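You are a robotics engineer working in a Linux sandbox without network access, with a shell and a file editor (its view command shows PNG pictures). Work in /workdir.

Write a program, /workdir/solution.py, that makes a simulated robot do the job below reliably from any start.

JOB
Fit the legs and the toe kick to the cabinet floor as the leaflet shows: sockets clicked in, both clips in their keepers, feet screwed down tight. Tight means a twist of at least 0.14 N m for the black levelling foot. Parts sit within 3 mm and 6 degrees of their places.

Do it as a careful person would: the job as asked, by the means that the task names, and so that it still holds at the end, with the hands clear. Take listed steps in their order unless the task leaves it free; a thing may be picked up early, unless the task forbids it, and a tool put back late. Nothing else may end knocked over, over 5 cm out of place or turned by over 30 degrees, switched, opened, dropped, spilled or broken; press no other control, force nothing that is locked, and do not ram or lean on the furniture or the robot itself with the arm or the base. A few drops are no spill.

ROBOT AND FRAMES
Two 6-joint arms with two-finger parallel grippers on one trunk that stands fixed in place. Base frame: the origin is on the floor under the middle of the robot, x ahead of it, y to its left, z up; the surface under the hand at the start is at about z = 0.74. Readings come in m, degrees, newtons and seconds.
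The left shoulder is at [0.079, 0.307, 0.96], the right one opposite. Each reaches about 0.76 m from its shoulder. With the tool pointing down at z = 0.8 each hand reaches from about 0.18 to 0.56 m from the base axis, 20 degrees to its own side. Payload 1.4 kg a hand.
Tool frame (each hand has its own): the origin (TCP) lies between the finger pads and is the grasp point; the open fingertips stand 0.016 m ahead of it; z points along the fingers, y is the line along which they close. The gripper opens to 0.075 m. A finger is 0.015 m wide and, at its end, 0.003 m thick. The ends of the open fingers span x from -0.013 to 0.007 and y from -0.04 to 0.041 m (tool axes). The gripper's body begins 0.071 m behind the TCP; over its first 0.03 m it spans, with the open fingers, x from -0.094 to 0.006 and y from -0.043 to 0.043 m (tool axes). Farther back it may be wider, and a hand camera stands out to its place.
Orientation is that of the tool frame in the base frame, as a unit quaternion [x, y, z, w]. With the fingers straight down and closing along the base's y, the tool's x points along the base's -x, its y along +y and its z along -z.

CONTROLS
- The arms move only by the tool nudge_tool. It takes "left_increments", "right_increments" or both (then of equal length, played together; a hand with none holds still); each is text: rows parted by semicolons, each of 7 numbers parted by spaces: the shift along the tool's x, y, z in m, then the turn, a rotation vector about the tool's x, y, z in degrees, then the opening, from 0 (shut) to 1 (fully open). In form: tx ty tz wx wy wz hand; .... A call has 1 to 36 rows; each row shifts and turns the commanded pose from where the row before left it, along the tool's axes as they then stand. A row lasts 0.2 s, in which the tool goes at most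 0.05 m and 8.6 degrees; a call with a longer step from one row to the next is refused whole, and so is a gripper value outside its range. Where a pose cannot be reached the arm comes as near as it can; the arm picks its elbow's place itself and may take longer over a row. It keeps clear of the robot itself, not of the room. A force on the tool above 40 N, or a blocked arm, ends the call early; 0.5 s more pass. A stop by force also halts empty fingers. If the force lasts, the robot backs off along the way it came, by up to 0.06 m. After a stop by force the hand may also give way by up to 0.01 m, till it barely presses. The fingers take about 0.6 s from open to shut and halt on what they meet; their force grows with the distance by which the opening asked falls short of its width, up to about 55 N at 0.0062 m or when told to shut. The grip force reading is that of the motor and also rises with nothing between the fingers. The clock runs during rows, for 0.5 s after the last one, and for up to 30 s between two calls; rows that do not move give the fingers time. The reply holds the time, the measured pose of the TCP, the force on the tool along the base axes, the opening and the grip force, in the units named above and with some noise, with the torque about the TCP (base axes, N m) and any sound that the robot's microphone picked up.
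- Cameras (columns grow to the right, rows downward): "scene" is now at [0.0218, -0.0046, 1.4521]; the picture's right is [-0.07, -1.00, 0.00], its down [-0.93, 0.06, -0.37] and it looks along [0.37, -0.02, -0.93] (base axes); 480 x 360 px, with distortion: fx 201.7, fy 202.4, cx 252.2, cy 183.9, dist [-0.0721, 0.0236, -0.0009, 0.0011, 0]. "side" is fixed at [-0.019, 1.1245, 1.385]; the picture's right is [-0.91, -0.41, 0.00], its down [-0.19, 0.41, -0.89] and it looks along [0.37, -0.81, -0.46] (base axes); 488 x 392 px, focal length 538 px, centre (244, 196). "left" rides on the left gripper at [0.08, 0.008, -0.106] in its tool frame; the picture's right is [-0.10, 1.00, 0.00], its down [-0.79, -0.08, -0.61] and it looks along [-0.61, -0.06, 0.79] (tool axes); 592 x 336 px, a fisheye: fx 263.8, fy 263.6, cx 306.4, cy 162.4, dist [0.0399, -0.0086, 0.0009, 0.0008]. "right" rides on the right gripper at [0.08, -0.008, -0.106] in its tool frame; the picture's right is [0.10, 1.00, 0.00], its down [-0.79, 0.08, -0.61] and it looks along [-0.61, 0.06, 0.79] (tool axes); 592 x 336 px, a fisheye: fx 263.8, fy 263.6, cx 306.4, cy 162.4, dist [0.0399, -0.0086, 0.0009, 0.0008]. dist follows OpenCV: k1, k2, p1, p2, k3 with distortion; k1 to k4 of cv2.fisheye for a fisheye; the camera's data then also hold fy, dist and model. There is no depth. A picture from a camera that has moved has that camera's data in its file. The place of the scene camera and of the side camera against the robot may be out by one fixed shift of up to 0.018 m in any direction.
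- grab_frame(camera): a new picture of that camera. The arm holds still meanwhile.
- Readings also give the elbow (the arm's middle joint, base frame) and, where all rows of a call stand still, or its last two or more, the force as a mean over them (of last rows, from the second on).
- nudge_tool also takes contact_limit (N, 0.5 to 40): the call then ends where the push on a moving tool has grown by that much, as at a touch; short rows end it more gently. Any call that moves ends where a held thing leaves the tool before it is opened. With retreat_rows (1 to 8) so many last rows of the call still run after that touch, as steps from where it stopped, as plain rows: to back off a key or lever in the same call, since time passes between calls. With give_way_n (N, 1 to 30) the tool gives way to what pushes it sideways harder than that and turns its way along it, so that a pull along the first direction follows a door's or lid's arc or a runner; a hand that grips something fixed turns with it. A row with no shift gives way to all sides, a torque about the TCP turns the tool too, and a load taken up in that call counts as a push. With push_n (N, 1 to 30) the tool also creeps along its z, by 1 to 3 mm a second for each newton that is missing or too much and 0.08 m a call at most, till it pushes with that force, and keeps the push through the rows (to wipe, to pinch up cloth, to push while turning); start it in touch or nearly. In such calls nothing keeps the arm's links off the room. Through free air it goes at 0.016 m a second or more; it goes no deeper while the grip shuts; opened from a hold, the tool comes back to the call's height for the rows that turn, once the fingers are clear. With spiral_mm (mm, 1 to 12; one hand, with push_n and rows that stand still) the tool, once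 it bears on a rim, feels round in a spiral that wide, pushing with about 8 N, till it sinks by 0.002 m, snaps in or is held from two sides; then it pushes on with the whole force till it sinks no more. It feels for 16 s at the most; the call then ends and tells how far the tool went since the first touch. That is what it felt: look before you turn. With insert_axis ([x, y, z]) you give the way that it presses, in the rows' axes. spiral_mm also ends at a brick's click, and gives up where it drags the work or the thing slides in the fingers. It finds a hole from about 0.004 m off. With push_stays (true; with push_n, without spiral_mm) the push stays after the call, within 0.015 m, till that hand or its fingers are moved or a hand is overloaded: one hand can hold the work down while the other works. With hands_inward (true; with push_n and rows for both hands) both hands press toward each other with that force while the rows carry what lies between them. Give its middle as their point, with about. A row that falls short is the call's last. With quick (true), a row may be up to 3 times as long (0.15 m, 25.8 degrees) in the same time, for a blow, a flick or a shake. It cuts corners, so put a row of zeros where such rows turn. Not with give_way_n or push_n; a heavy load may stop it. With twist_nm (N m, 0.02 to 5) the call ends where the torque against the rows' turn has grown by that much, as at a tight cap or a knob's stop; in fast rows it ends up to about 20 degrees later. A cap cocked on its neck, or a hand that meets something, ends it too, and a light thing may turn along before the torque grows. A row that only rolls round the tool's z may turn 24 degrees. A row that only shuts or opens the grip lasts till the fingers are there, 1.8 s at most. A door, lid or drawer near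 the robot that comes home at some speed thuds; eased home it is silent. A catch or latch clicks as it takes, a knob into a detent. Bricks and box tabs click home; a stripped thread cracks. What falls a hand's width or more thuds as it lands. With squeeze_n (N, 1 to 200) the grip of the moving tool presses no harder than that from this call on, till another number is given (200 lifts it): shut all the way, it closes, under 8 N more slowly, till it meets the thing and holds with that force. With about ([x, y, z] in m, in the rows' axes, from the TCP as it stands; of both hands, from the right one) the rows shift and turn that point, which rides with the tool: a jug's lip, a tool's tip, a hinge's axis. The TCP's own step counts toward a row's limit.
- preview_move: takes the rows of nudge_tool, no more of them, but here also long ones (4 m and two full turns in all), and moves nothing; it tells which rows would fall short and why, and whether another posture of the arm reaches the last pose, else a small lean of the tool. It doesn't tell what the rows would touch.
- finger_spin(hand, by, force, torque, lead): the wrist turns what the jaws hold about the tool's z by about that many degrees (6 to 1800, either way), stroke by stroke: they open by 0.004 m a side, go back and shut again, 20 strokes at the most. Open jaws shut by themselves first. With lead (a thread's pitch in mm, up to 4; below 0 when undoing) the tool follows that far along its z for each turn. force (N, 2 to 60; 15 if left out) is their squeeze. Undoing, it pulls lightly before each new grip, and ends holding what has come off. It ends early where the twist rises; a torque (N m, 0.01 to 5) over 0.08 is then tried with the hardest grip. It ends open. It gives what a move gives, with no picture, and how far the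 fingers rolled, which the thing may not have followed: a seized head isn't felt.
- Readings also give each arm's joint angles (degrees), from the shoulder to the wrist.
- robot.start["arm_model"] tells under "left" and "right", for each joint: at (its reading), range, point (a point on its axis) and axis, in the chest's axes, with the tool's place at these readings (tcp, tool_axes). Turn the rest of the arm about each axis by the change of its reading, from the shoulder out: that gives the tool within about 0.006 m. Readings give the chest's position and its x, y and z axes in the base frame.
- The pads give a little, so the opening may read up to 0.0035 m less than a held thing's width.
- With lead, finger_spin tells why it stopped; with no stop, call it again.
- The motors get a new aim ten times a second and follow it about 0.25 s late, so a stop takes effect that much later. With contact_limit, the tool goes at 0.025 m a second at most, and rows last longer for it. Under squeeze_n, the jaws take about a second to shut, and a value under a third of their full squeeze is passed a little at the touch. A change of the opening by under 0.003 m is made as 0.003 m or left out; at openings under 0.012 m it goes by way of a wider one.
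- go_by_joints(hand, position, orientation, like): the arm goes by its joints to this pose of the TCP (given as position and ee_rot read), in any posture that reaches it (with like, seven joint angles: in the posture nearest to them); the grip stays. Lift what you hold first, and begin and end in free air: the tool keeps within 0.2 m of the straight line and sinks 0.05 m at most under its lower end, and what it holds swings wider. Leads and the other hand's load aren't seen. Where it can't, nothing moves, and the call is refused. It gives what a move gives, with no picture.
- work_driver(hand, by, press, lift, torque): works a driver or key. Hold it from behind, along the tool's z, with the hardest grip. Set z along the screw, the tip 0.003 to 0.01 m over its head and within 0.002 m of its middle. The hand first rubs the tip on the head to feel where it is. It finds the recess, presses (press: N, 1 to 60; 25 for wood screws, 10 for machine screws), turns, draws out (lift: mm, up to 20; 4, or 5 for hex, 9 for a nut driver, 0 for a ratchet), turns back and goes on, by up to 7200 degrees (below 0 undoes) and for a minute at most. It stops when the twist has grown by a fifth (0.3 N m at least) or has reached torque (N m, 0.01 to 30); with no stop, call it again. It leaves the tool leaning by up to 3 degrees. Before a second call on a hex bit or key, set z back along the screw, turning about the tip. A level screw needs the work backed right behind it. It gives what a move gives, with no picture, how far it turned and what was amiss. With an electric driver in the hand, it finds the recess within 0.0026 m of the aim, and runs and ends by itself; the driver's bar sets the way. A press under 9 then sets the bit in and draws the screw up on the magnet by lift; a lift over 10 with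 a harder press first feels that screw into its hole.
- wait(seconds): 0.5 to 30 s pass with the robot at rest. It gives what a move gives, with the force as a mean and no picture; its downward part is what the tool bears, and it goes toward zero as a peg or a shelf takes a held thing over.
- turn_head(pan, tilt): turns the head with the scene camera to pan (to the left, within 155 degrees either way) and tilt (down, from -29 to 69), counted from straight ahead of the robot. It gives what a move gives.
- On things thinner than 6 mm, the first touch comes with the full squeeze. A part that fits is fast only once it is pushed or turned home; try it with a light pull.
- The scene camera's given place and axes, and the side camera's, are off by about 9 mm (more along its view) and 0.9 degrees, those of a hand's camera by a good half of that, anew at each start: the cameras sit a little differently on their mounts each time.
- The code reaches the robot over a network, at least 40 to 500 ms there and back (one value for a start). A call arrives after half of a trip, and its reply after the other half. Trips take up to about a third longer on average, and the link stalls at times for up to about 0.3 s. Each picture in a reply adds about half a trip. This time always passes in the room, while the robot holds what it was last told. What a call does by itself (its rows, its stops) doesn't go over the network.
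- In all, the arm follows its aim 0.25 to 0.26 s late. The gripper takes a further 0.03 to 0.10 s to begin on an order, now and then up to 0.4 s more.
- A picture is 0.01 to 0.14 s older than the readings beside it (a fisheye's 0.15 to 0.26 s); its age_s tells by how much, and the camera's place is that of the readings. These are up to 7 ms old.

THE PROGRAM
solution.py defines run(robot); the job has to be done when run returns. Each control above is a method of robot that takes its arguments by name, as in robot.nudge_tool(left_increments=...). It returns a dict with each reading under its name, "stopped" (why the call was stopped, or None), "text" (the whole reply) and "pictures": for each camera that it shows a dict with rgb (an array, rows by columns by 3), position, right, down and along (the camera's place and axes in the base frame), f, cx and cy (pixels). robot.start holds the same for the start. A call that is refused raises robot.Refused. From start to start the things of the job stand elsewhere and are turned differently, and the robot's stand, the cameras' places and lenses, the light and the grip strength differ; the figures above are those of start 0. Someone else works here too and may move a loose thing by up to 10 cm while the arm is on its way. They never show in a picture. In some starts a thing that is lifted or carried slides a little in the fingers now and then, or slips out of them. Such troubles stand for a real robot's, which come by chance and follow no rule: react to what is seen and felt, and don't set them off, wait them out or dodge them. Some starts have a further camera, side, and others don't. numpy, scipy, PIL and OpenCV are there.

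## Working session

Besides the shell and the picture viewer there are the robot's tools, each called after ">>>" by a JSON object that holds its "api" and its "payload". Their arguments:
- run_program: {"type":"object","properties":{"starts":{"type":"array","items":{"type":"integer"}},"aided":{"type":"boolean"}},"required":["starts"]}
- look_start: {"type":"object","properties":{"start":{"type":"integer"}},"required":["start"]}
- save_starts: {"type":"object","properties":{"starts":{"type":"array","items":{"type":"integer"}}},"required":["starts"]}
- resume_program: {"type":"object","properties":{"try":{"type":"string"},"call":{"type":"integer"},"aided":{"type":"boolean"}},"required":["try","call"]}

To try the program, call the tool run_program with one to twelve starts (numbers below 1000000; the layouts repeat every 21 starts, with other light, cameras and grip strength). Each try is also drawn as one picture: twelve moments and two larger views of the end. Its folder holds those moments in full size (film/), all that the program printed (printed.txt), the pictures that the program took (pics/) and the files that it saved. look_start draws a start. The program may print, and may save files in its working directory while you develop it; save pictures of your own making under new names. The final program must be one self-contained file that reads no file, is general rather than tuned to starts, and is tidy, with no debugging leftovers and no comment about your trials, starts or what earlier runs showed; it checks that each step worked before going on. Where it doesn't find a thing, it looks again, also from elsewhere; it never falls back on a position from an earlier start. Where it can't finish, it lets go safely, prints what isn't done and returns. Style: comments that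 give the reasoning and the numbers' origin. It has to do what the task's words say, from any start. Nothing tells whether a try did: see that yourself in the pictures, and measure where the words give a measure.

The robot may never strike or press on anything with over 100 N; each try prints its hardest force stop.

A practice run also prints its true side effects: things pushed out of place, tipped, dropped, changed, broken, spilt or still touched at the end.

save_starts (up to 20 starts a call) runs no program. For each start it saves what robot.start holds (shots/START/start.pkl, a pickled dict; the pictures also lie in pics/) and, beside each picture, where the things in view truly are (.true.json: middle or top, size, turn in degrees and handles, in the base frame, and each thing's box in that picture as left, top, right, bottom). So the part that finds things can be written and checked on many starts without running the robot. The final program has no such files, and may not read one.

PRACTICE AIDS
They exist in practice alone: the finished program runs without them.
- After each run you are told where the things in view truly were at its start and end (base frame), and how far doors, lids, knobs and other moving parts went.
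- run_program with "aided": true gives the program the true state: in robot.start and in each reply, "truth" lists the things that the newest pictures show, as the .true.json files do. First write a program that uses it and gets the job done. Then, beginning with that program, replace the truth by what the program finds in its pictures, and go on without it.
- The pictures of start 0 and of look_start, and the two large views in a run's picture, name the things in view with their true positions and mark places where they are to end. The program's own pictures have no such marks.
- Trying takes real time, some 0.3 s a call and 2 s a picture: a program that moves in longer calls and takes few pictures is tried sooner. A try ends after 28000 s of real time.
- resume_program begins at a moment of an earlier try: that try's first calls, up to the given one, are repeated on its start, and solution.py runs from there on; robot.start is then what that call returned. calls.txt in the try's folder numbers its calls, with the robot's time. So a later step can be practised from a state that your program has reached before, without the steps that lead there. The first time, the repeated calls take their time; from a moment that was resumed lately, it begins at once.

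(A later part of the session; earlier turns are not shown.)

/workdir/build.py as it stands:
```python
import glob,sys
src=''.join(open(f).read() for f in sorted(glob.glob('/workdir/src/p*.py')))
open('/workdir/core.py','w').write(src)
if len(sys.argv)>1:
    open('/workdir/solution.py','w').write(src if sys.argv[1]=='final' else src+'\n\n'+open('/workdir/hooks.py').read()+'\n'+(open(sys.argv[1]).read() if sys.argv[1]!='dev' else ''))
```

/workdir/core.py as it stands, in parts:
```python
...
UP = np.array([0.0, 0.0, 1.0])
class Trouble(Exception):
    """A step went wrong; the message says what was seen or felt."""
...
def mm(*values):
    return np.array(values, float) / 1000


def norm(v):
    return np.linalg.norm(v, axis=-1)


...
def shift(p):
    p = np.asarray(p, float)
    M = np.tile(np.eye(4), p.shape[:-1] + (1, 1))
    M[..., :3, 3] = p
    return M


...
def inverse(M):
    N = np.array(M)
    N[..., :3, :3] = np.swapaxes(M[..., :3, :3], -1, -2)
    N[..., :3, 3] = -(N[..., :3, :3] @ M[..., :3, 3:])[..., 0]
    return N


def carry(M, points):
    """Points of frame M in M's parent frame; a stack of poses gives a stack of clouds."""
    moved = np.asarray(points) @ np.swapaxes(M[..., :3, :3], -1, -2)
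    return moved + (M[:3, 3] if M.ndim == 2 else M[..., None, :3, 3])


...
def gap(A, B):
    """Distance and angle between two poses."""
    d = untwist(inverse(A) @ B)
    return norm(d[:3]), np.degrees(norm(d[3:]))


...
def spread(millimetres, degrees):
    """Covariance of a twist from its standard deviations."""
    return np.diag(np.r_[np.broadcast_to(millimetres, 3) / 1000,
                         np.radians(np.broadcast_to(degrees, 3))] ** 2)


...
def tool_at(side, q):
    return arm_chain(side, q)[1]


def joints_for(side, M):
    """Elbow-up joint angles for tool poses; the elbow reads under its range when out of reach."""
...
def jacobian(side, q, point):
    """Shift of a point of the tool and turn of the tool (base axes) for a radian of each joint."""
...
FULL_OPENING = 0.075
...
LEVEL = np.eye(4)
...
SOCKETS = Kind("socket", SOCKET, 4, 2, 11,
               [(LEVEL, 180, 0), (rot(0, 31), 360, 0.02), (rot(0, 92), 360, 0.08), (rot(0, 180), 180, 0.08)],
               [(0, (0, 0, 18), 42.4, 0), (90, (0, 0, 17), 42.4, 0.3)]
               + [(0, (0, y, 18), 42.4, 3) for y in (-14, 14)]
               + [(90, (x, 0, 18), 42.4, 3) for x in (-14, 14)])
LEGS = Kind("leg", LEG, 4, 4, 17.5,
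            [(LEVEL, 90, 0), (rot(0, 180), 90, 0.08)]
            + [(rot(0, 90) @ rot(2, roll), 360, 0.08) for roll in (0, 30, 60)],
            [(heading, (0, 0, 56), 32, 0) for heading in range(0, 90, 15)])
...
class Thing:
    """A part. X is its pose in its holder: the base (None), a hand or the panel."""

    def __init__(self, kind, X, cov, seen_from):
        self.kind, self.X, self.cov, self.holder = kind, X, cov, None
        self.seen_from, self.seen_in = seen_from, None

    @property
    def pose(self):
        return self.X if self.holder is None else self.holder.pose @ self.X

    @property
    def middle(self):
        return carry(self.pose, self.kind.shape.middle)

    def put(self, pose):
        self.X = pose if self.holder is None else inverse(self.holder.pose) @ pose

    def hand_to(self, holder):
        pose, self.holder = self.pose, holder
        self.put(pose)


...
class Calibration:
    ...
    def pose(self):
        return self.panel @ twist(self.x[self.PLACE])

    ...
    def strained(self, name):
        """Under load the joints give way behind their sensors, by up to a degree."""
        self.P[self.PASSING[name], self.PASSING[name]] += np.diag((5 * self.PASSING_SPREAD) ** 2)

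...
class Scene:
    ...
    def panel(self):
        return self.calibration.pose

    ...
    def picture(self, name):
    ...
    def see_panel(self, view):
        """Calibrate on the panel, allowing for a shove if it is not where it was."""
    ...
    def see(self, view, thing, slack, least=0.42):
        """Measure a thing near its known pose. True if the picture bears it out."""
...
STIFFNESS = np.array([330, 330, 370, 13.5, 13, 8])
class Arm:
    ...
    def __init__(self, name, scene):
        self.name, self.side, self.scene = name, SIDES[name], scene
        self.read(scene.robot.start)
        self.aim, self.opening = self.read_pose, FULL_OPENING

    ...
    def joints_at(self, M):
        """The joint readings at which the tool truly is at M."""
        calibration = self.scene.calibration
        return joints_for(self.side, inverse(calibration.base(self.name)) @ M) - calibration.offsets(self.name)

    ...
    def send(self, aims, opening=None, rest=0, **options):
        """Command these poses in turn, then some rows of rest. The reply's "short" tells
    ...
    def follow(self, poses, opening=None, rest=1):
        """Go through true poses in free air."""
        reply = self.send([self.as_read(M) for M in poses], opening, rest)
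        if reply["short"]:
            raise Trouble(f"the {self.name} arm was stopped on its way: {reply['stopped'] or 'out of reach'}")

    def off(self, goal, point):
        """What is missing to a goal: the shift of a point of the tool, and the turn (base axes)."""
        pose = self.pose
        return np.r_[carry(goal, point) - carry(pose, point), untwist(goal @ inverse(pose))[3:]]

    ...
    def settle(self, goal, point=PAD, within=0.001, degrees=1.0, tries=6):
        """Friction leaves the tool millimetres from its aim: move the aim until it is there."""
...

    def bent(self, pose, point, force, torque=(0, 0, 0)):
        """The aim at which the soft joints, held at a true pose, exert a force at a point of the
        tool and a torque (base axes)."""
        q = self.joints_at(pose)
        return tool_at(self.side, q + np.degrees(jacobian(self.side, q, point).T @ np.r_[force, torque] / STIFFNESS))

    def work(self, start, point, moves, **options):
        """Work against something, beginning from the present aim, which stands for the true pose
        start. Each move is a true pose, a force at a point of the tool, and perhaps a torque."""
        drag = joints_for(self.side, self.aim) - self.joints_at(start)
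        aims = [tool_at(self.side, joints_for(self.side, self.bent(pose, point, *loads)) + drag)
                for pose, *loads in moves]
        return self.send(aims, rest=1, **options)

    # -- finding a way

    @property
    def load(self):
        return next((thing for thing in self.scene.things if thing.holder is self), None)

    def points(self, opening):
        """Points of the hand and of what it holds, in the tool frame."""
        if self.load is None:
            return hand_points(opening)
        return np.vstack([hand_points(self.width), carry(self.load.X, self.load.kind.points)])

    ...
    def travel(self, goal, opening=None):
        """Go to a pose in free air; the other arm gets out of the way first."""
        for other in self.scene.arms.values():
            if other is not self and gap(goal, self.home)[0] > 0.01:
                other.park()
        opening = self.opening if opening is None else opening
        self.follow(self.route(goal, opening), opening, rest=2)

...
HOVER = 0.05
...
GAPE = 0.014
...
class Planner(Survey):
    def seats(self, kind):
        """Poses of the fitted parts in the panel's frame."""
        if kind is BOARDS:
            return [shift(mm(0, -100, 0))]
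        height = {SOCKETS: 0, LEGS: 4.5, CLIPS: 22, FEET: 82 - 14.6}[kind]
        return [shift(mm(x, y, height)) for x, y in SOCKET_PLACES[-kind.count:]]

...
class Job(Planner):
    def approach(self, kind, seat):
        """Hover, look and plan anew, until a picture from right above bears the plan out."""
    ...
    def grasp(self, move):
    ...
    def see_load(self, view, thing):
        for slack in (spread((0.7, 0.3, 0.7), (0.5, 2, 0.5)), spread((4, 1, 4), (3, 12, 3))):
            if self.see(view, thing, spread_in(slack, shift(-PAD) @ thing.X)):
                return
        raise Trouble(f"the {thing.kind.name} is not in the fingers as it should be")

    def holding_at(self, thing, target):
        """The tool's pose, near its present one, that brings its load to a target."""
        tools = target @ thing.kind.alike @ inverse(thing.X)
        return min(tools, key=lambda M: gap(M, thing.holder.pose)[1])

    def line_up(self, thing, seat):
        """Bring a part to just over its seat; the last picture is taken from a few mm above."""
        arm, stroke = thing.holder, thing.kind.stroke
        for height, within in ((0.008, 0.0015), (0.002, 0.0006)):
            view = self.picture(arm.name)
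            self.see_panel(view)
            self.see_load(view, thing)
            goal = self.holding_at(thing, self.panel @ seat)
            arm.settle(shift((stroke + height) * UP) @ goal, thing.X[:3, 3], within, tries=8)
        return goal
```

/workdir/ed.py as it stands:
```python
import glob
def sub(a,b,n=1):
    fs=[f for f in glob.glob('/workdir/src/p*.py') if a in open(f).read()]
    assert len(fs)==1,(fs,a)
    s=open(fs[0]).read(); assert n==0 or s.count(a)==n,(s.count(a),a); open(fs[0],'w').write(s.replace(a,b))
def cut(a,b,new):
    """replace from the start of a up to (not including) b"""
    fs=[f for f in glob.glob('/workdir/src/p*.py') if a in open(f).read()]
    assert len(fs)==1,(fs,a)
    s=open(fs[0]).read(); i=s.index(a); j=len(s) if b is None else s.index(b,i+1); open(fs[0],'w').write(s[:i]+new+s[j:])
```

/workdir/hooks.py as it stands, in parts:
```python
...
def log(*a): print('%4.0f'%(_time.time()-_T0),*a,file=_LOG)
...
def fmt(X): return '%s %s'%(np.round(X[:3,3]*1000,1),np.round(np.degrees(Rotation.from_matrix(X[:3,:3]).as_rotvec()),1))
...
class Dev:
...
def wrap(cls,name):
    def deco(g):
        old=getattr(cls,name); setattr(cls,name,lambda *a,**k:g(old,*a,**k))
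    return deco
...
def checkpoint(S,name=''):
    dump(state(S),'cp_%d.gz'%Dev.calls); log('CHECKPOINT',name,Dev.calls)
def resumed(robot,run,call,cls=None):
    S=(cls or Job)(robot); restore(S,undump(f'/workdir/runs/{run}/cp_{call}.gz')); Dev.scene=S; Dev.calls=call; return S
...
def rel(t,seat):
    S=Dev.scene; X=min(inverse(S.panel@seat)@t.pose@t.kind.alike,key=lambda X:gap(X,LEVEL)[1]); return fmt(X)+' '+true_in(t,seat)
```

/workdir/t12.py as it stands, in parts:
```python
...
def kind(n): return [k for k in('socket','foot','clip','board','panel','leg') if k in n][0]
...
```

```bash
cd /workdir && grep -E ">>|call [0-9]+ [nfw]|Trace|Error|settle" runs/014_start8/log.txt | sed 's/  */ /g; s/\[ /[/g' | cut -c1-200
```

```text
 1 >> pre [-0.2 -0.1 15. ] [0.5 -0. 0.1] TRUE [0.1 -1.7 16.5] y0 t0 F [-0.9 -0.5 -0.5]
 1 settle True 0 [0.1 -0.2 1. ] [-0. 0.5 -0.1]
 3 settle True 3 [-0.4 -0.2 0.1] [0.1 -0.1 -0.1]
 5 >> hover 0 0 [-0.8 -0. 13.7] [-0.1 -0. 0.2] TRUE [-0.9 -0.7 14.5] y0 t0 F [0.8 -0.2 1.2]
 7 >> plain [-0.2 -1.9 11. ] [-0.6 -0.3 0.2] TRUE [1. -2.8 11.5] y0 t0 F [1.3 -0.4 5. ]
 13 >> wiggled [-0.2 -4.5 11.3] [-0.8 -0.2 0.6] TRUE [0.9 -5.8 11.5] y0 t1 F [-0.2 -0.2 5.5]
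 15 >> pre [-0.8 -3.5 15.3] [-0.9 -0.2 0.6] TRUE [-0. -3.7 14.5] y0 t1 F [0.5 0.3 -2.4]
 18 settle False 3 [-0.1 -0.3 -0.5] [-0. -0. 0.]
 22 settle False 6 [-0.3 0.3 -1.1] [0.2 -0.1 0. ]
 23 >> hover 2.5 0 [3.1 0.2 14.2] [-0.1 -0.3 0.1] TRUE [4.1 -0.9 14.5] y0 t0 F [1.4 0.5 0.3]
 26 >> plain [3.8 0.2 11.7] [0.1 -0.5 0.1] TRUE [5.1 -0.9 11.5] y0 t0 F [-0.5 0.4 5.3]
 31 >> wiggled [3.4 -1. 12. ] [-0.1 -0.5 0.2] TRUE [5.1 -1.9 11.5] y0 t0 F [-3.8 -2.6 1.4]
 34 >> pre [3.8 -0.3 17.3] [0.5 -0.5 0.2] TRUE [5.1 -0.9 15.5] y0 t0 F [2. 0.6 -1.7]
 36 settle False 3 [-0.5 0.1 0.1] [-0.2 -0.2 0.1]
 40 settle True 5 [0.5 -0.4 0.8] [0. 0. -0.1]
 41 >> hover 0 2.5 [-0.4 2.1 12.1] [-0.1 0.1 0. ] TRUE [1.2 1.2 11.5] y0 t0 F [-0.2 0. -1.2]
 44 >> plain [0.4 2. 11. ] [-0.2 0. 0.1] TRUE [1.2 1.2 10.5] y0 t0 F [-3.5 -0.7 5.1]
 50 >> wiggled [-0.5 1.3 9.7] [-0.2 -0.2 0.1] TRUE [1.2 0.2 8.5] y0 t0 F [-3.9 -1.6 -1.6]
 52 >> pre [-1.3 2.5 15.2] [0.1 -0.2 0.1] TRUE [0.3 2.3 14.5] y0 t0 F [2.3 0.7 -1.2]
 54 settle True 2 [-0.5 0.6 -1.4] [0. -0.1 0. ]
 55 settle True 2 [0.3 0.4 -0.1] [-0.1 0.3 -0.1]
 56 >> hover 0 -2.5 [1.2 -2.6 13.2] [0.1 0.1 0. ] TRUE [3. -2.8 12.5] y0 t0 F [-1.4 -1.4 0.2]
 59 >> plain [1.3 -1.9 12.1] [0.3 -0.2 -0. ] TRUE [2. -2.8 11.5] y0 t0 F [2.9 1.7 11.1]
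 65 >> wiggled [0.8 -5.1 12.1] [0. -0.4 -0.1] TRUE [1.9 -5.8 11.5] y0 t0 F [0.4 -0.9 7.1]
 67 >> pre [0.2 -3.1 13.8] [0.2 -0.1 -0.2] TRUE [1. -3.8 12.5] y0 t0 F [1. 0.3 -1.9]
 69 settle True 2 [-0.4 -0.4 -1. ] [0.1 -0.1 0.3]
 74 settle False 6 [-0.3 0.7 0.5] [-0.1 -0. -0.2]
 75 >> hover -2 2 [-2. 1.8 12.2] [-0.5 0.2 0.3] TRUE [-1.7 2.4 12.5] y0 t1 F [0.6 0.9 -1.8]
 78 >> plain [-2.7 3.2 11.7] [0. 0.1 0.2] TRUE [-1.7 2.4 11.5] y0 t0 F [-2.4 -2. 6.1]
 83 >> wiggled [-2.6 3.3 11.9] [0.3 -0. -0.4] TRUE [-1.7 2.4 11.5] y-0 t0 F [1.9 2.3 7.1]
 85 >> pre [-2.7 2.8 15.3] [0.2 -0.1 -0.4] TRUE [-0.7 2.3 13.5] y-0 t0 F [0.9 0.2 -1.9]
 86 settle False 3 [1.1 0.1 -0.6] [0.3 -0.2 -0.1]
 88 settle True 2 [-0. -0.4 0.1] [-0.5 -0.2 -0.1]
 89 >> hover 0 4 [-0.7 3.7 13. ] [-0.1 0.3 0.1] TRUE [0.3 2.3 12.5] y0 t1 F [0.6 -0.5 0.3]
 91 >> plain [-1. 3.7 12.1] [0.1 0.5 0.2] TRUE [0.3 3.3 11.5] y0 t1 F [2. 1.2 11.7]
 96 >> wiggled [-1.1 3.5 12.8] [0.2 0.7 0.3] TRUE [0.3 2.3 11.5] y0 t1 F [0.8 1. 10. ]
 99 >> pre [-0.6 3.3 13.5] [0.1 0.8 0.3] TRUE [0.3 2.3 11.5] y0 t1 F [0.7 0.4 -1.9]
 100 settle True 1 [0.1 -0.3 -0.8] [-0.5 -0.3 0.1]
 102 settle True 3 [0.5 -0.3 0.3] [0. 0.1 -0.3]
 103 >> hover 4 0 [4.2 0.1 12.7] [0.1 -0. 0.2] TRUE [6.1 -1. 11.5] y0 t0 F [1.6 1.1 0. ]
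 105 >> plain [4.2 0.6 12. ] [0.2 -0.2 0.2] TRUE [5.2 0.1 11.5] y0 t0 F [-1. -1. 9.8]
 110 >> wiggled [4.1 0.6 12.1] [0.1 -0.3 0.2] TRUE [5.2 0.1 11.5] y0 t0 F [3.3 1.8 12.9]
```

```bash
cd /workdir && cat > e4.py <<'E'
@guarded
def run(robot):
    S=resumed(robot,*{8:('012_start8',53),3:('012_start3',46)}[_ST]); A=S.arms['right']; t=A.load
    seat=min(S.seats(SOCKETS),key=lambda X:norm((S.panel@X)[:3,3]-t.middle))
    def look(tag,strain=False):
        if strain: S.calibration.strained(A.name)
        v=S.picture(A.name); S.see_panel(v); S.see_load(v,t); log('>>',tag,rel(t,seat),'F',A.force)
    def read(tag): log('>>   ',tag,fmt(min(inverse(S.panel@seat)@t.pose@t.kind.alike,key=lambda X:gap(X,LEVEL)[1])),'F',A.force)
    for dx,dy in ((-9,0),(0,-1),(2.5,1),(0,4),(-3,1),(-2,-1),(0,0)):
        look('pre'); pt=carry(t.X,-0.011*UP)
        goal=S.holding_at(t,S.panel@seat@shift(mm(dx,dy,0))); top=shift(0.013*UP)@goal; touch=shift(0.011*UP)@goal
        A.settle(shift(0.016*UP)@goal,pt,0.001,tries=2); A.settle(top,pt,0.0008,tries=4); read('hover %g %g'%(dx,dy)); aim=A.aim
        def do(moves): A.aim,now=aim,A.aim; drag=joints_for(A.side,aim)-A.joints_at(top); A.aim=now; A.send([tool_at(A.side,joints_for(A.side,A.bent(p,pt,f))+drag) for p,f in moves],rest=2)
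        do([(touch,-F*UP) for F in(0,4,8)]); read('landed')
        if dx==-9:
            for L in (2,3,4,5,6,7,0,-2,-3,-4,-5,-6,-7,0): do([(touch,[L,0,-8])]); read('lateral %g'%L)
        else:
            do([(touch,[L*np.cos(a),L*np.sin(a),-8]) for a,L in zip(np.radians(45)*np.arange(26),np.r_[np.linspace(2,5,16),np.full(8,5),2.5,0])]); read('stirred')
        look('after',1)
        A.send([shift(0.002*UP)@aim,shift(0.005*UP)@aim],rest=1)
E
python3 build.py e4.py
```

```text
(no output)
```

>>> {"api": "resume_program", "payload": {"try": "012_start8", "call": 53, "aided": true}}

```text
start 8: the program ran to its end; ended at 247 s after 82 calls; force stops 0; side effects: plinth socket1 is still touched; picture: runs/015_start8/film.png
truly, at the start (base frame, m): cabinet floor panel middle [0.403, 0.046, 0.749], turned -87.0 degrees; grey cabinet leg middle [0.653, 0.304, 0.779], turned 82.0 degrees; grey cabinet leg middle [0.483, 0.287, 0.779], turned 0.0 degrees; grey cabinet leg middle [0.315, -0.308, 0.779], turned -42.0 degrees; grey cabinet leg middle [0.583, -0.434, 0.779], turned -74.0 degrees; blue toe kick clip middle [0.476, 0.552, 0.75], turned -121.0 degrees; blue toe kick clip middle [0.653, -0.281, 0.75], turned -158.0 degrees; brown toe kick board middle [0.207, 0.035, 0.782], turned 92.0 degrees; black leg socket middle [0.344, -0.399, 0.756], turned -43.0 degrees; black levelling foot middle [0.408, 0.413, 0.76], turned -31.0 degrees; black leg socket middle [0.38, -0.235, 0.759], turned -90.0 degrees; black levelling foot middle [0.565, 0.298, 0.755], turned 109.0 degrees; black leg socket middle [0.235, -0.357, 0.756], turned -167.0 degrees; black levelling foot middle [0.293, 0.301, 0.755], turned -144.0 degrees; black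 leg socket middle [0.493, -0.409, 0.756], turned 3.0 degrees; black levelling foot middle [0.581, 0.148, 0.755], turned 26.0 degrees
truly, at the end (base frame, m): cabinet floor panel middle [0.403, 0.046, 0.749], turned -87.0 degrees; grey cabinet leg middle [0.653, 0.304, 0.779], turned 82.0 degrees; grey cabinet leg middle [0.483, 0.287, 0.779], turned 0.0 degrees; grey cabinet leg middle [0.315, -0.308, 0.779], turned -42.0 degrees; grey cabinet leg middle [0.583, -0.434, 0.779], turned -74.0 degrees; blue toe kick clip middle [0.476, 0.552, 0.75], turned -121.0 degrees; blue toe kick clip middle [0.653, -0.281, 0.75], turned -158.0 degrees; brown toe kick board middle [0.207, 0.035, 0.782], turned 92.0 degrees; black leg socket middle [0.344, -0.399, 0.756], turned -43.0 degrees; black levelling foot middle [0.408, 0.413, 0.76], turned -31.0 degrees; black leg socket middle [0.364, -0.087, 0.775], turned -87.0 degrees; black levelling foot middle [0.565, 0.298, 0.755], turned 109.0 degrees; black leg socket middle [0.235, -0.357, 0.756], turned -167.0 degrees; black levelling foot middle [0.293, 0.301, 0.755], turned -144.0 degrees; black leg socket middle [0.493, -0.409, 0.756], turned 3.0 degrees; black levelling foot middle [0.581, 0.148, 0.755], turned 26.0 degrees
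```

```bash
cd /workdir && cat > g.sh <<'E'
#!/bin/bash
# g.sh [run] [pattern]: marked lines of the newest (or given) run
r=${1:-$(ls runs | sort | tail -1)}
for d in runs/$r*; do echo "== $d"; grep -E "${2:->>|call [0-9]+ [nfw]|Trace|Error|Trouble|CHECK}" $d/log.txt | sed 's/  */ /g; s/\[ /[/g; s/ \]/]/g' | cut -c1-${W:-200} | tail -${N:-150}; done
E
chmod +x g.sh; ./g.sh
```

```text
== runs/015_start8
 1 >> pre [-0.2 -0.1 15.] [0.5 -0. 0.1] TRUE [0.1 -1.7 16.5] y0 t0 F [-0.9 -0.5 -0.5]
 6 >> hover -9 0 [-9.5 0.7 13.3] [0.2 0.2 -0.3] F [3.6 3. -2.2]
 7 >> landed [-8.5 1.6 9.5] [0.4 -0. -0.3] F [-1.2 -0.5 0.8]
 8 >> lateral 2 [-8.5 3.2 9.8] [1. -0.3 -0.3] F [0.9 0.4 1.4]
 9 >> lateral 3 [-9.1 10.9 9.5] [2.7 -0.2 -0.3] F [1.5 2.5 5.1]
 10 >> lateral 4 [-9.2 11.5 9.3] [2.7 -0.3 -0.3] F [-4. -1.3 3.5]
 10 >> lateral 5 [-8.5 12.7 9.3] [2.8 -0.3 -0.5] F [-2.4 -0.1 5.7]
 11 >> lateral 6 [-9.6 19.1 9.3] [4.3 -0.3 -0.6] F [-3.7 -1.7 5.8]
 12 >> lateral 7 [-9.6 19.9 9.5] [4.3 -0.2 -0.5] F [-3.7 0.3 3.7]
 14 >> lateral 0 [-9.9 15. 10.] [4. -0.1 -0.2] F [4.8 2.4 5.6]
 15 >> lateral -2 [-4.9 -5. 10.2] [-0.5 -0.8 -0.2] F [-0.6 0. 1.2]
 15 >> lateral -3 [-4. -9.5 10.7] [-1.8 -0.8 -0.3] F [0.2 0.1 0.8]
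 16 >> lateral -4 [-3.4 -14.2 10.3] [-2.9 -1.2 -0.2] F [4.8 1.7 5.3]
 17 >> lateral -5 [-2.4 -19.3 11.6] [-4.2 -1.2 -0.3] F [-0.2 0. -0.1]
 18 >> lateral -6 [-1.3 -25.2 11.7] [-5.4 -1.2 -0.4] F [-1.6 0. 0.1]
 19 >> lateral -7 [-0.8 -30.1 11.8] [-6.5 -1.2 -0.2] F [1. 0.5 0.2]
 20 >> lateral 0 [-6.2 -6.2 9.1] [-1.4 -0.5 -0.3] F [-4.2 -2.4 3.]
 21 >> after [-7.3 -8.1 10.9] [-2.1 -0.3 -0.1] TRUE [-6.3 -9.4 11.5] y0 t2 F [-4.2 -2.4 3.]
 23 >> pre [-11.2 0.2 16.4] [-0.4 0.4 -0.] TRUE [-10.9 -0.2 16.5] y0 t0 F [2.1 1.7 -1.9]
 28 >> hover 0 -1 [0.6 -1.7 12.8] [-0.2 -0.1 0.2] F [0.3 0.5 0.4]
 29 >> landed [2.1 -2.1 9.5] [-0.4 -0.6 0.2] F [0.3 -0.1 8.4]
 34 >> stirred [1.1 1.2 6.3] [0.6 -0.5 0.1] F [-1.2 -0.2 1.3]
 36 >> after [-0. 1. 7.2] [0.4 -0.5 0.1] TRUE [0.2 0.3 7.5] y0 t1 F [-1.2 -0.2 1.3]
 38 >> pre [1.9 -3.1 16.4] [-0.5 -0.9 0.1] TRUE [3. -3.8 16.5] y0 t1 F [0.7 0.8 -2.6]
 43 >> hover 2.5 1 [2.2 1. 12.3] [0.1 0.2 0.] F [0.3 -1.1 0.4]
 44 >> landed [4. 0. 9.7] [0.1 -0.4 0.2] F [0.3 0.5 5.4]
 49 >> stirred [4.4 0.5 9.7] [-0.1 -0.7 0.3] F [-2.1 -1.8 5.2]
 50 >> after [4. 0.1 11.8] [0.1 -0.7 0.3] TRUE [5.1 -0.9 11.5] y0 t0 F [-2.1 -1.8 5.2]
 53 >> pre [3.9 -0. 14.8] [-0.1 -0.7 0.3] TRUE [5.1 -0.9 13.5] y0 t0 F [0.5 0.8 -2.7]
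 55 >> hover 0 4 [-0. 4.4 13.7] [-0.1 -0.1 0.2] F [-3.2 -1.6 1.3]
 56 >> landed [1.2 2.7 10.7] [-0.2 -0.3 0.2] F [-3.4 -2. 8.1]
 62 >> stirred [0.8 2.8 10.9] [0.1 -0.8 0.2] F [-0.4 -1.9 7.8]
 63 >> after [1.2 2.8 11.9] [0.3 -0.8 0.2] TRUE [2.3 2.2 11.5] y0 t0 F [-0.4 -1.9 7.8]
 65 >> pre [-1.2 4. 15.2] [0. -0. 0.1] TRUE [-0.7 3.3 14.5] y0 t0 F [-0.6 0.4 -1.6]
 67 >> hover -3 1 [-3.1 0.8 14.2] [-0.1 -0. -0.3] F [-2.8 -1. 0.8]
 68 >> landed [-1.5 1.3 8.9] [0.2 -0.5 -0.3] F [0.6 -0.7 5.6]
 73 >> stirred [0.2 2. 2.8] [0.7 -0.3 -0.5] F [2.9 2.4 -2.1]
 75 >> after [-0.2 0.8 2.3] [0.6 -0.3 -0.4] TRUE [1.2 0.2 1.5] y-0 t1 F [2.9 2.4 -2.1]
 77 >> pre [-2.9 2.1 14.2] [0.1 -0.2 -0.5] TRUE [-1.7 2.4 13.5] y-0 t0 F [1.2 0.9 -2.]
 81 >> hover -2 -1 [-1.9 -1.5 13.2] [-0.1 -0. 0.3] F [-2. -1.3 0.]
 83 >> landed [-0.6 -0.9 10.] [-0.1 -0.1 0.2] F [-1.4 0. 7.4]
 87 >> stirred [0.8 -0.5 10.] [0.3 -0.4 0.4] F [2.4 2.2 8.8]
 88 >> after [-0.9 -1.6 11.3] [0.4 -0.1 0.4] TRUE [0.1 -1.7 11.5] y0 t1 F [2.4 2.2 8.8]
 91 >> pre [-1.5 -0.7 15.9] [0.1 -0.1 0.3] TRUE [0.1 -0.7 15.5] y0 t0 F [0.7 0.4 -1.9]
 94 >> hover 0 0 [-0.7 -0.3 11.6] [-0.2 -0. -0.] F [-3.3 -2.8 0.7]
 95 >> landed [-0.1 -0.1 8.2] [0.1 -0.1 -0.] F [2.8 2.3 11.9]
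 101 >> stirred [0.8 2. 3.9] [0.4 -0.1 -0.] F [-5. -0.9 -1.1]
 102 >> after [-0.2 1.1 4.4] [0.3 0. -0.1] TRUE [1.2 1.2 3.5] y0 t1 F [-5. -0.9 -1.1]
```

```bash
cd /workdir && cat > e4.py <<'E'
@guarded
def run(robot):
    S=resumed(robot,*{8:('012_start8',53),3:('012_start3',46)}[_ST]); A=S.arms['right']; t=A.load
    seat=min(S.seats(SOCKETS),key=lambda X:norm((S.panel@X)[:3,3]-t.middle))
    def look(tag,strain=False):
        if strain: S.calibration.strained(A.name)
        v=S.picture(A.name); S.see_panel(v); S.see_load(v,t)
    def at(): return carry(inverse(S.panel@seat),t.pose[:3,3])*1000-[-0.2,1,0]
    n=np.arange(33)
    for variant,Fz,L,step in (('dip',np.interp(n,[0,20,32],[7,2,8]),np.interp(n,[0,6,24,32],[1.5,3.5,3,1]),60),
                         ('ramp',np.interp(n,[0,32],[0,9]),np.interp(n,[0,28,32],[1,4.5,2]),60)):
      for k in range(10):
        if k%3==0: look('pre')
        pt=carry(t.X,-0.011*UP); a=k*2.4; r=(2,3)[k%2]
        goal=S.holding_at(t,S.panel@seat@shift(mm(r*np.cos(a)-0.2,r*np.sin(a)+1,0))); top=shift(0.0135*UP)@goal; touch=shift(0.011*UP)@goal
        A.settle(shift(0.016*UP)@goal,pt,0.001,tries=1); A.settle(top,pt,0.001,tries=3); aim=A.aim; h=at()
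        def do(moves,rest=1): drag=joints_for(A.side,aim)-A.joints_at(top); A.send([tool_at(A.side,joints_for(A.side,A.bent(p,pt,f))+drag) for p,f in moves],rest=rest)
        do([(touch,0*UP),(shift(-0.0015*UP)@touch,0*UP)]); l=at(); f=A.force[2]
        do([(touch,[x*np.cos(b),x*np.sin(b),-z]) for b,x,z in zip(np.radians(step)*n,L,Fz)]+[(touch,-9*UP)]); s=at(); g=A.force[2]
        do([(touch,-14*UP)]); log('>>',variant,'hover',h,'landed',l,f,'stirred',s,g,'pressed',at(),A.force[2])
        A.send([shift(0.002*UP)@aim,shift(0.005*UP)@aim],rest=1)
E
python3 build.py e4.py
```

```text
(no output)
```

>>> {"api": "resume_program", "payload": {"try": "012_start8", "call": 53}}

```text
start 8: the program ran to its end; ended at 431 s after 153 calls; force stops 0; side effects: plinth socket1 is still touched; picture: runs/016_start8/film.png
truly, at the start (base frame, m): cabinet floor panel middle [0.403, 0.046, 0.749], turned -87.0 degrees; grey cabinet leg middle [0.653, 0.304, 0.779], turned 82.0 degrees; grey cabinet leg middle [0.483, 0.287, 0.779], turned 0.0 degrees; grey cabinet leg middle [0.315, -0.308, 0.779], turned -42.0 degrees; grey cabinet leg middle [0.583, -0.434, 0.779], turned -74.0 degrees; blue toe kick clip middle [0.476, 0.552, 0.75], turned -121.0 degrees; blue toe kick clip middle [0.653, -0.281, 0.75], turned -158.0 degrees; brown toe kick board middle [0.207, 0.035, 0.782], turned 92.0 degrees; black leg socket middle [0.344, -0.399, 0.756], turned -43.0 degrees; black levelling foot middle [0.408, 0.413, 0.76], turned -31.0 degrees; black leg socket middle [0.38, -0.235, 0.759], turned -90.0 degrees; black levelling foot middle [0.565, 0.298, 0.755], turned 109.0 degrees; black leg socket middle [0.235, -0.357, 0.756], turned -167.0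 degrees; black levelling foot middle [0.293, 0.301, 0.755], turned -144.0 degrees; black leg socket middle [0.493, -0.409, 0.756], turned 3.0 degrees; black levelling foot middle [0.581, 0.148, 0.755], turned 26.0 degrees
truly, at the end (base frame, m): cabinet floor panel middle [0.403, 0.046, 0.749], turned -87.0 degrees; grey cabinet leg middle [0.653, 0.304, 0.779], turned 82.0 degrees; grey cabinet leg middle [0.483, 0.287, 0.779], turned 0.0 degrees; grey cabinet leg middle [0.315, -0.308, 0.779], turned -42.0 degrees; grey cabinet leg middle [0.583, -0.434, 0.779], turned -74.0 degrees; blue toe kick clip middle [0.476, 0.552, 0.75], turned -121.0 degrees; blue toe kick clip middle [0.653, -0.281, 0.75], turned -158.0 degrees; brown toe kick board middle [0.207, 0.035, 0.782], turned 92.0 degrees; black leg socket middle [0.344, -0.399, 0.756], turned -43.0 degrees; black levelling foot middle [0.408, 0.413, 0.76], turned -31.0 degrees; black leg socket middle [0.364, -0.088, 0.78], turned -87.0 degrees; black levelling foot middle [0.565, 0.298, 0.755], turned 109.0 degrees; black leg socket middle [0.235, -0.357, 0.756], turned -167.0 degrees; black levelling foot middle [0.293, 0.301, 0.755], turned -144.0 degrees; black leg socket middle [0.493, -0.409, 0.756], turned 3.0 degrees; black levelling foot middle [0.581, 0.148, 0.755], turned 26.0 degrees
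```

```bash
cd /workdir && ./g.sh
```

```text
== runs/016_start8
 12 >> dip hover [1.5 -0.1 14.1] landed [1.5 -1.7 10.9] 0.5 stirred [1. 0.9 6.2] 1.4 pressed [1.5 1.6 4.] 0.8
 25 >> dip hover [-2.3 2.6 11.7] landed [-2.1 3.3 11.1] 0.1 stirred [-2.6 11.3 9.2] 9.8 pressed [-2. 11.5 8.1] 10.2
 38 >> dip hover [-1.8 -0.2 15.3] landed [-0.7 -2.4 11.6] 0.3 stirred [1. 2.6 9.3] 7.2 pressed [1.3 2.7 8.6] 11.9
 51 >> dip hover [1.3 1.9 13.] landed [0.6 2.9 10.6] 1.2 stirred [4.3 5.1 9.2] 8.9 pressed [4.7 4.7 8.5] 11.3
 64 >> dip hover [-2.2 -0.2 14.9] landed [-1.5 -0.7 11.9] 0.8 stirred [-0.2 0.3 7.9] 2.6 pressed [0.4 0.4 5.1] 1.9
 79 >> dip hover [2.4 -0.9 13.4] landed [2.8 -0.9 9.6] 0.9 stirred [1.9 1.4 4.7] 0.2 pressed [2.5 1.8 4.2] 2.7
 92 >> dip hover [0. 1.8 12.9] landed [-0.3 2.3 9.8] 0.9 stirred [2. 1.8 5.8] 2.4 pressed [2.1 2.2 3.5] 2.5
 106 >> dip hover [-1. -1.9 14.1] landed [-0.8 -2. 11.1] 0.7 stirred [-0.7 0.7 4.9] 1.6 pressed [0.3 0.9 3.6] 1.2
 119 >> dip hover [2. 0.4 14.9] landed [2.5 -0.4 11.3] 0.7 stirred [5.5 -3.4 8.9] 7.1 pressed [6.5 -3. 8.5] 12.2
 134 >> dip hover [-2.7 0.5 14.3] landed [-2.1 -0.5 10.2] 1.4 stirred [-0.6 0.8 6.1] 1.6 pressed [0.8 1.5 4.3] 0.8
 147 >> ramp hover [2. -0.9 14.2] landed [1.3 0.4 12.8] 0.4 stirred [4.6 -0.6 9.5] 4.8 pressed [4.9 -0.6 8.8] 10.3
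 158 >> ramp hover [-2. 1.2 12.7] landed [-1. -0. 9.5] 0.6 stirred [1.4 1.9 4.8] -0.5 pressed [2.3 2.1 3.] 1.3
 167 >> ramp hover [-0.1 -2.4 14.5] landed [-0.4 -1.4 11.6] 0.2 stirred [3.2 -0.5 9.9] 5.3 pressed [4.2 -0.3 9.4] 8.1
 180 >> ramp hover [1.1 3.3 13.1] landed [1.3 3.1 10.] 1.0 stirred [4.9 -1. 8.9] 12.8 pressed [5.1 -1.1 8.4] 14.8
 192 >> ramp hover [-2.7 -0.9 14.2] landed [-2.7 -1.6 11.8] 0.6 stirred [-0.3 0.3 6.] 0.7 pressed [1.7 0.9 3.5] 0.9
 202 >> ramp hover [1.5 -1.3 14.3] landed [1.8 -0.9 11.5] 0.7 stirred [7.1 -1.7 9.6] 4.5 pressed [7.7 -1.7 8.9] 10.2
 213 >> ramp hover [-1. 2.3 13.9] landed [-0.6 -0.1 10.] 0.5 stirred [0.9 -1.7 8.9] 8.7 pressed [0.6 -2. 8.4] 15.0
 223 >> ramp hover [-2.2 -2.7 14.6] landed [-2.8 -2.2 10.8] 0.7 stirred [0.5 0.9 5.6] 1.2 pressed [1.1 0.6 4.] 1.8
 234 >> ramp hover [2.1 -0.1 14.4] landed [1. -0.4 9.6] 0.5 stirred [1.9 1.1 7.7] 7.8 pressed [2.2 0.9 4.8] 2.6
 244 >> ramp hover [-2.1 0.9 14.2] landed [-1.4 -0.2 9.5] 0.8 stirred [3.2 -5.5 9.2] 11.3 pressed [3.5 -5.5 8.8] 14.4
```

```bash
cd /workdir && python3 - <<'E'
from ed import *
cut('''    def work(self, start''','''    # -- finding a way''','''    def anchor(self, pose):
        """Note how far the aim has to lead, against friction and weight, to be at this true pose."""
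        self.lead = joints_for(self.side, self.aim) - self.joints_at(pose)

    def bent(self, pose, point, force, torque=(0, 0, 0)):
        """The aim at which the soft joints, held at a true pose, exert a force at a point of the
        tool and a torque (base axes)."""
        q = self.joints_at(pose)
        bend = jacobian(self.side, q, point).T @ np.r_[force, torque] / STIFFNESS
        return tool_at(self.side, q + self.lead + np.degrees(bend))

    def work(self, point, moves, rest=1):
        """Go through true poses, each with the loads that the tool is to exert there."""
        return self.send([self.bent(pose, point, *loads) for pose, *loads in moves], rest=rest)

''')
cut('''    def bent(self, pose, point, force, torque=(0, 0, 0)):
        """The aim at which the soft joints, held at a true pose, exert a force at a point of the
        tool and a torque (base axes)."""
        q = self.joints_at(pose)
        return tool_at(self.side, q + np.degrees(jac''','''    def anchor''','')
cut('''    def line_up(self''',None,'''    def watch(self, thing):
        """Measure panel and held part in one picture."""
        view = self.picture(thing.holder.name)
        self.see_panel(view)
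        self.see_load(view, thing)
        return view

    def line_up(self, thing, target, height, within):
        """Bring a held part to a height over a target in the panel's frame."""
        arm = thing.holder
        self.watch(thing)
        goal = self.holding_at(thing, self.panel @ target)
        arm.settle(shift(height * UP) @ goal, thing.tip, within, tries=5)
        arm.anchor(shift(height * UP) @ goal)
        return goal

    def enter(self, thing, seat, stir):
        """Get a part's tip into the mouth of its seat, and some way in."""
        arm, stroke = thing.holder, thing.kind.stroke
        self.line_up(thing, seat, stroke + 0.007, 0.002)
        for offset in mm((0, 0, 0), (0, 0, 0), (0, 1.5, 0), (0, -1.5, 0), (1.5, 0, 0), (-1.5, 0, 0)):
            goal = self.line_up(thing, seat @ shift(offset), stroke + 0.0025, 0.0008)

            def at(depth):
                return shift((stroke - depth) * UP) @ goal

            k = np.arange(28)
            down, side = np.interp(k, (0, 17, 27), (7, 2, 7)), np.interp(k, (0, 6, 21, 27), (0.4, 1, 0.9, 0.3)) * stir
            circling = [(at(0), (s * np.cos(a), s * np.sin(a), -f)) for a, s, f in zip(np.radians(60) * k, side, down)]
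            arm.work(thing.tip, [(at(0), 0 * UP), (at(0.0015), 0 * UP)] + circling * (stir > 0)
                     + [(at(depth), -3 * UP) for depth in (0.003, 0.006, 0.009)])
            if -arm.off(at(0.009), thing.tip)[2] < 0.003:
                return goal
            arm.work(thing.tip, [(at(depth), 0 * UP) for depth in (0, -0.003, -0.006)])
        raise Trouble(f"the {thing.kind.name} does not find its seat")
''')
sub('''    def put(self, pose):''','''    @property
    def tip(self):
        """Its lower end, in its holder's frame."""
        return carry(self.X, self.kind.shape.points[:, 2].min() * UP)

    def put(self, pose):''')
sub("self.aim, self.opening = self.read_pose, FULL_OPENING","self.aim, self.opening, self.lead = self.read_pose, FULL_OPENING, np.zeros(6)")
E
cat >> hooks.py <<'E'
def seat_of(t): return min(Dev.scene.seats(t.kind),key=lambda X:norm(((Dev.scene.panel@X)[:3,3]-t.pose[:3,3])[:2]))
def read_rel(t): return fmt(min(inverse(Dev.scene.panel@seat_of(t))@t.pose@t.kind.alike,key=lambda X:gap(X,LEVEL)[1]))
@wrap(Arm,'work')
def _(old,A,*a,**k):
    r=old(A,*a,**k); log('>>   work',Dev.calls,read_rel(A.load) if A.load else '','F',A.force,'T',np.round(r[A.name+'_ft_torque'],2).tolist(),'w%.1f'%(A.width*1000)); return r
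@wrap(Job,'watch')
def _(old,S,t):
    v=old(S,t); log('>> watch',Dev.pics,'q%.2f'%Dev.last.quality,rel(t,seat_of(t))); return v
E
cat > e3.py <<'E'
def push_test(S,A,t,seat,m_width,stir):
    goal=S.enter(t,seat,stir)
    A.work(t.tip,[(shift(h*UP)@goal,-3*UP) for h in np.linspace(t.kind.stroke-0.009,0,3)])
    for F in (6,10,14,18,22,26,30):
        r=A.work(t.tip,[(goal,-(F-2)*UP),(goal,-F*UP)])
        if r['short'] or 'click' in r['text']: break
    A.work(t.tip,[(goal,-F*UP) for F in (F/2,0)])
    S.calibration.strained(A.name); S.watch(t)
    A.work(t.tip,[(goal,F*UP) for F in (3,6)]); A.work(t.tip,[(goal,0*UP)])
    A.send([],m_width+GAPE,rest=3); t.hand_to(S.calibration)
    A.follow([shift(h*UP)@A.pose for h in (0.01,0.025,HOVER)],rest=2)
    v=S.picture(A.name); S.see_panel(v); S.see(v,t,spread(2,3)); log('>> let go',rel(t,seat))
@guarded
def run(robot):
    S=resumed(robot,*{8:('012_start8',53),3:('012_start3',46)}[_ST]); A=S.arms['right']; t=A.load; A.lead=np.zeros(6); S.arms['left'].lead=np.zeros(6)
    seat=seat_of(t); push_test(S,A,t,seat,0.0424,3.5); checkpoint(S)
    m=S.approach(LEGS,seat@shift(0.0045*UP)); S.grasp(m); A,t=m.arm,m.thing
    A.travel(shift((LEGS.stroke+0.025)*UP)@m.place); checkpoint(S)
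    push_test(S,A,t,seat_of(t),m.width,0); checkpoint(S)
E
python3 build.py e3.py
```

```text
(no output)
```

>>> {"api": "resume_program", "payload": {"try": "012_start8", "call": 53, "aided": true}}

```text
start 8: the program ran to its end; ended at 198 s after 55 calls; force stops 0; side effects: none; picture: runs/017_start8/film.png
truly, at the start (base frame, m): cabinet floor panel middle [0.403, 0.046, 0.749], turned -87.0 degrees; grey cabinet leg middle [0.653, 0.304, 0.779], turned 82.0 degrees; grey cabinet leg middle [0.483, 0.287, 0.779], turned 0.0 degrees; grey cabinet leg middle [0.315, -0.308, 0.779], turned -42.0 degrees; grey cabinet leg middle [0.583, -0.434, 0.779], turned -74.0 degrees; blue toe kick clip middle [0.476, 0.552, 0.75], turned -121.0 degrees; blue toe kick clip middle [0.653, -0.281, 0.75], turned -158.0 degrees; brown toe kick board middle [0.207, 0.035, 0.782], turned 92.0 degrees; black leg socket middle [0.344, -0.399, 0.756], turned -43.0 degrees; black levelling foot middle [0.408, 0.413, 0.76], turned -31.0 degrees; black leg socket middle [0.38, -0.235, 0.759], turned -90.0 degrees; black levelling foot middle [0.565, 0.298, 0.755], turned 109.0 degrees; black leg socket middle [0.235, -0.357, 0.756], turned -167.0 degrees; black levelling foot middle [0.293, 0.301, 0.755], turned -144.0 degrees; black leg socket middle [0.493, -0.409, 0.756], turned 3.0 degrees; black levelling foot middle [0.581, 0.148, 0.755], turned 26.0 degrees
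truly, at the end (base frame, m): cabinet floor panel middle [0.403, 0.046, 0.749], turned -87.0 degrees; grey cabinet leg middle [0.653, 0.304, 0.779], turned 82.0 degrees; grey cabinet leg middle [0.483, 0.287, 0.779], turned 0.0 degrees; grey cabinet leg middle [0.364, -0.086, 0.803], turned 3.0 degrees; grey cabinet leg middle [0.583, -0.434, 0.779], turned -74.0 degrees; blue toe kick clip middle [0.476, 0.552, 0.75], turned -121.0 degrees; blue toe kick clip middle [0.653, -0.281, 0.75], turned -158.0 degrees; brown toe kick board middle [0.207, 0.035, 0.782], turned 92.0 degrees; black leg socket middle [0.344, -0.399, 0.756], turned -43.0 degrees; black levelling foot middle [0.408, 0.413, 0.76], turned -31.0 degrees; black leg socket middle [0.364, -0.086, 0.764], turned -87.0 degrees; black levelling foot middle [0.565, 0.298, 0.755], turned 109.0 degrees; black leg socket middle [0.235, -0.357, 0.756], turned -167.0 degrees; black levelling foot middle [0.293, 0.301, 0.755], turned -144.0 degrees; black leg socket middle [0.493, -0.409, 0.756], turned 3.0 degrees; black levelling foot middle [0.581, 0.148, 0.755], turned 26.0 degrees
```

```bash
cd /workdir && ./g.sh
```

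```text
== runs/017_start8
 1 >> watch 1 q0.64 [-0.2 -0.1 15.] [0.5 -0. 0.1] TRUE [0.1 -1.7 16.5] y0 t0
 3 >> watch 2 q0.68 [-0.6 0.5 18.] [-0. 0.1 0.1] TRUE [0.1 -0.7 18.5] y0 t0
 11 >> work 59 [0. 0.8 0.9] [0.2 -0.2 0.1] F [-1.4 -1.9 1.2] T [-0.03, 0.03, -0.03] w41.2
 13 >> work 60 [0.1 0.9 0.1] [0.2 -0.2 0.1] F [-1.5 -0.9 3.1] T [-0.05, 0.02, -0.02] w41.2
 14 >> work 61 [0.4 1.2 0.1] [0.2 -0.3 0.1] F [-0.6 0. 4.6] T [-0.03, 0.08, -0.07] w41.2
 15 >> work 62 [1.1 1.4 -0.9] [0.2 -0.3 0.] F [0.7 0.3 11.5] T [-0.04, 0.16, -0.05] w41.2
 16 >> work 63 [0.7 1.1 -1.1] [0.3 -0.4 0.1] F [-0.5 -0.5 13.7] T [-0.07, 0.11, -0.01] w41.2
 17 call 64 nudge_tool {} heard: snap
 17 >> work 64 [0.5 1.2 -2.9] [0.4 -0.4 0.2] F [-0.1 -0.8 17.4] T [-0.02, 0.24, 0.04] w41.2
 18 >> work 65 [1.4 0.6 -3.4] [0.4 -0.4 0.1] F [2.8 1.9 22.5] T [-0.38, 0.58, 0.02] w41.2
 20 >> work 66 [2. -0.1 -4.2] [0.1 -0.6 0.1] F [1.2 2.1 26.1] T [0.0, 0.01, -0.04] w41.2
 21 >> work 67 [2.3 -0.5 -4.7] [-0. -0.7 0.3] F [-1.3 0.7 28.3] T [0.14, -0.11, -0.04] w41.2
 22 >> work 68 [-0.1 0.9 -0.9] [0.2 0.1 0.1] F [3.8 1. 3.4] T [-0.1, -0.01, -0.04] w41.2
 23 >> watch 3 q0.55 [-0.3 0.2 0.6] [-0.6 0. 0.] TRUE [0.2 0.3 0.5] y0 t0
 25 >> work 70 [0. -0.2 1.] [-0.7 0. 0.] F [-2.9 -1.2 -5.7] T [-0.11, -0.02, 0.0] w41.2
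 26 >> work 71 [-0.1 0.3 0.4] [-0.6 0. 0.] F [-2.8 -1.4 1.9] T [-0.05, 0.0, -0.04] w41.2
 29 >> let go [-0.2 0.9 0.2] [0.1 -0.1 0.] TRUE [0.2 0.3 0.5] y0 t0
 29 CHECKPOINT 74
 38 CHECKPOINT 82
 39 >> watch 6 q0.79 [2.1 -2.2 41.5] [-1. -0.4 -6.8] TRUE [3.1 -1.8 42.5] y-10 t1
 42 >> watch 7 q0.80 [0.4 1. 23.3] [0.2 -0.2 -2.1] TRUE [1.2 1.2 24.5] y-2 t0
 46 >> work 93 [-0. -0.1 11.1] [0.1 0.1 0.1] F [-0.6 0.5 0.6] T [-0.01, 0.04, 0.0] w30.7
 48 >> work 94 [-0.5 0.2 3.] [0.2 0.2 0.2] F [-0.3 -0.5 0.4] T [0.03, 0.06, -0.02] w30.7
 49 >> work 95 [-0.4 0.3 0.9] [0.1 0.1 0.2] F [-0.8 -1. 1.] T [-0.04, 0.03, -0.03] w30.7
 49 >> work 96 [0. 0.1 -1.] [0.1 0.1 0.1] F [3.1 2. 8.] T [-0.02, 0.05, -0.01] w30.7
 50 >> work 97 [-0.9 -0.5 -1.1] [0.1 0.1 0.2] F [2.8 1.3 10.3] T [-0.07, 0.03, 0.0] w30.7
 51 >> work 98 [-0.3 -0.3 -1.4] [0.1 -0. 0.2] F [-2.3 -1.5 8.5] T [-0.03, 0.09, 0.01] w30.7
 52 >> work 99 [-0.1 -0.1 -1.9] [0.1 0.1 0.2] F [1.4 2.4 15.4] T [0.01, 0.09, 0.0] w30.7
 53 >> work 100 [0.3 -0.4 -2.6] [0.1 -0. 0.2] F [-0.9 0.3 19.] T [-0.04, 0.02, 0.0] w30.7
 55 >> work 101 [0.1 -0.6 -2.9] [0.1 -0. 0.2] F [-2. -0.9 21.] T [-0.05, 0.04, 0.0] w30.7
 56 >> work 102 [-0.2 0.5 1.7] [0.2 0. 0.1] F [-3.4 -2. 1.] T [0.03, 0.01, 0.04] w30.7
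 57 >> watch 8 q0.87 [-0.6 0.8 2.4] [0.4 0.2 0.2] TRUE [0.2 0.3 3.5] y-0 t0
 58 >> work 104 [-0.3 0.7 3.2] [0.4 0.2 0.2] F [-0.7 0.4 -2.8] T [-0.02, -0.01, 0.02] w30.7
 59 >> work 105 [-0.6 0.8 3.2] [0.4 0.2 0.2] F [-3. -1.6 0.1] T [-0.03, -0.01, -0.02] w30.7
 62 >> let go [-0.2 0.4 1.1] [0.2 0.1 0.2] TRUE [0.2 0.3 1.5] y0 t0
 62 CHECKPOINT 108
```

```bash
cd /workdir && tail -3 runs/017_start8/calls.txt | cut -c1-200; head -3 runs/017_start8/calls.txt | cut -c1-200; ls -la tmp/*.png runs/00[3-6]*/*.png | head -40
```

```text
106 195.4 s nudge_tool
107 197.1 s nudge_tool
108 197.3 s grab_frame
1 2.8 s nudge_tool
2 6.8 s nudge_tool
3 8.1 s turn_head
-rw-r--r-- 1 agent agent 1074237 Jan  1  1970 runs/003_start0/film.png
-rw-r--r-- 1 agent agent 1397262 Jan  1  1970 runs/004_start0/film.png
-rw-r--r-- 1 agent agent 1348944 Jan  1  1970 runs/005_start0/film.png
-rw-r--r-- 1 agent agent 1358237 Jan  1  1970 runs/006_start3/film.png
-rw-r--r-- 1 agent agent 1295010 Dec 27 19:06 tmp/a.png
-rw-r--r-- 1 agent agent 1310654 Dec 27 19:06 tmp/b.png
-rw-r--r-- 1 agent agent 1215483 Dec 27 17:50 tmp/c.png
-rw-r--r-- 1 agent agent 1341546 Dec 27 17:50 tmp/d.png
-rw-r--r-- 1 agent agent  520498 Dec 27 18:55 tmp/h_0.png
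-rw-r--r-- 1 agent agent  558045 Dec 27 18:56 tmp/h_12.png
-rw-r--r-- 1 agent agent  494926 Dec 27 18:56 tmp/h_14.png
-rw-r--r-- 1 agent agent  582826 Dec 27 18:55 tmp/h_2.png
-rw-r--r-- 1 agent agent  464042 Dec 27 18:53 tmp/h_5.png
-rw-r--r-- 1 agent agent 4016788 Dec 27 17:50 tmp/m0.png
-rw-r--r-- 1 agent agent 4269764 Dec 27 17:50 tmp/m1.png
```

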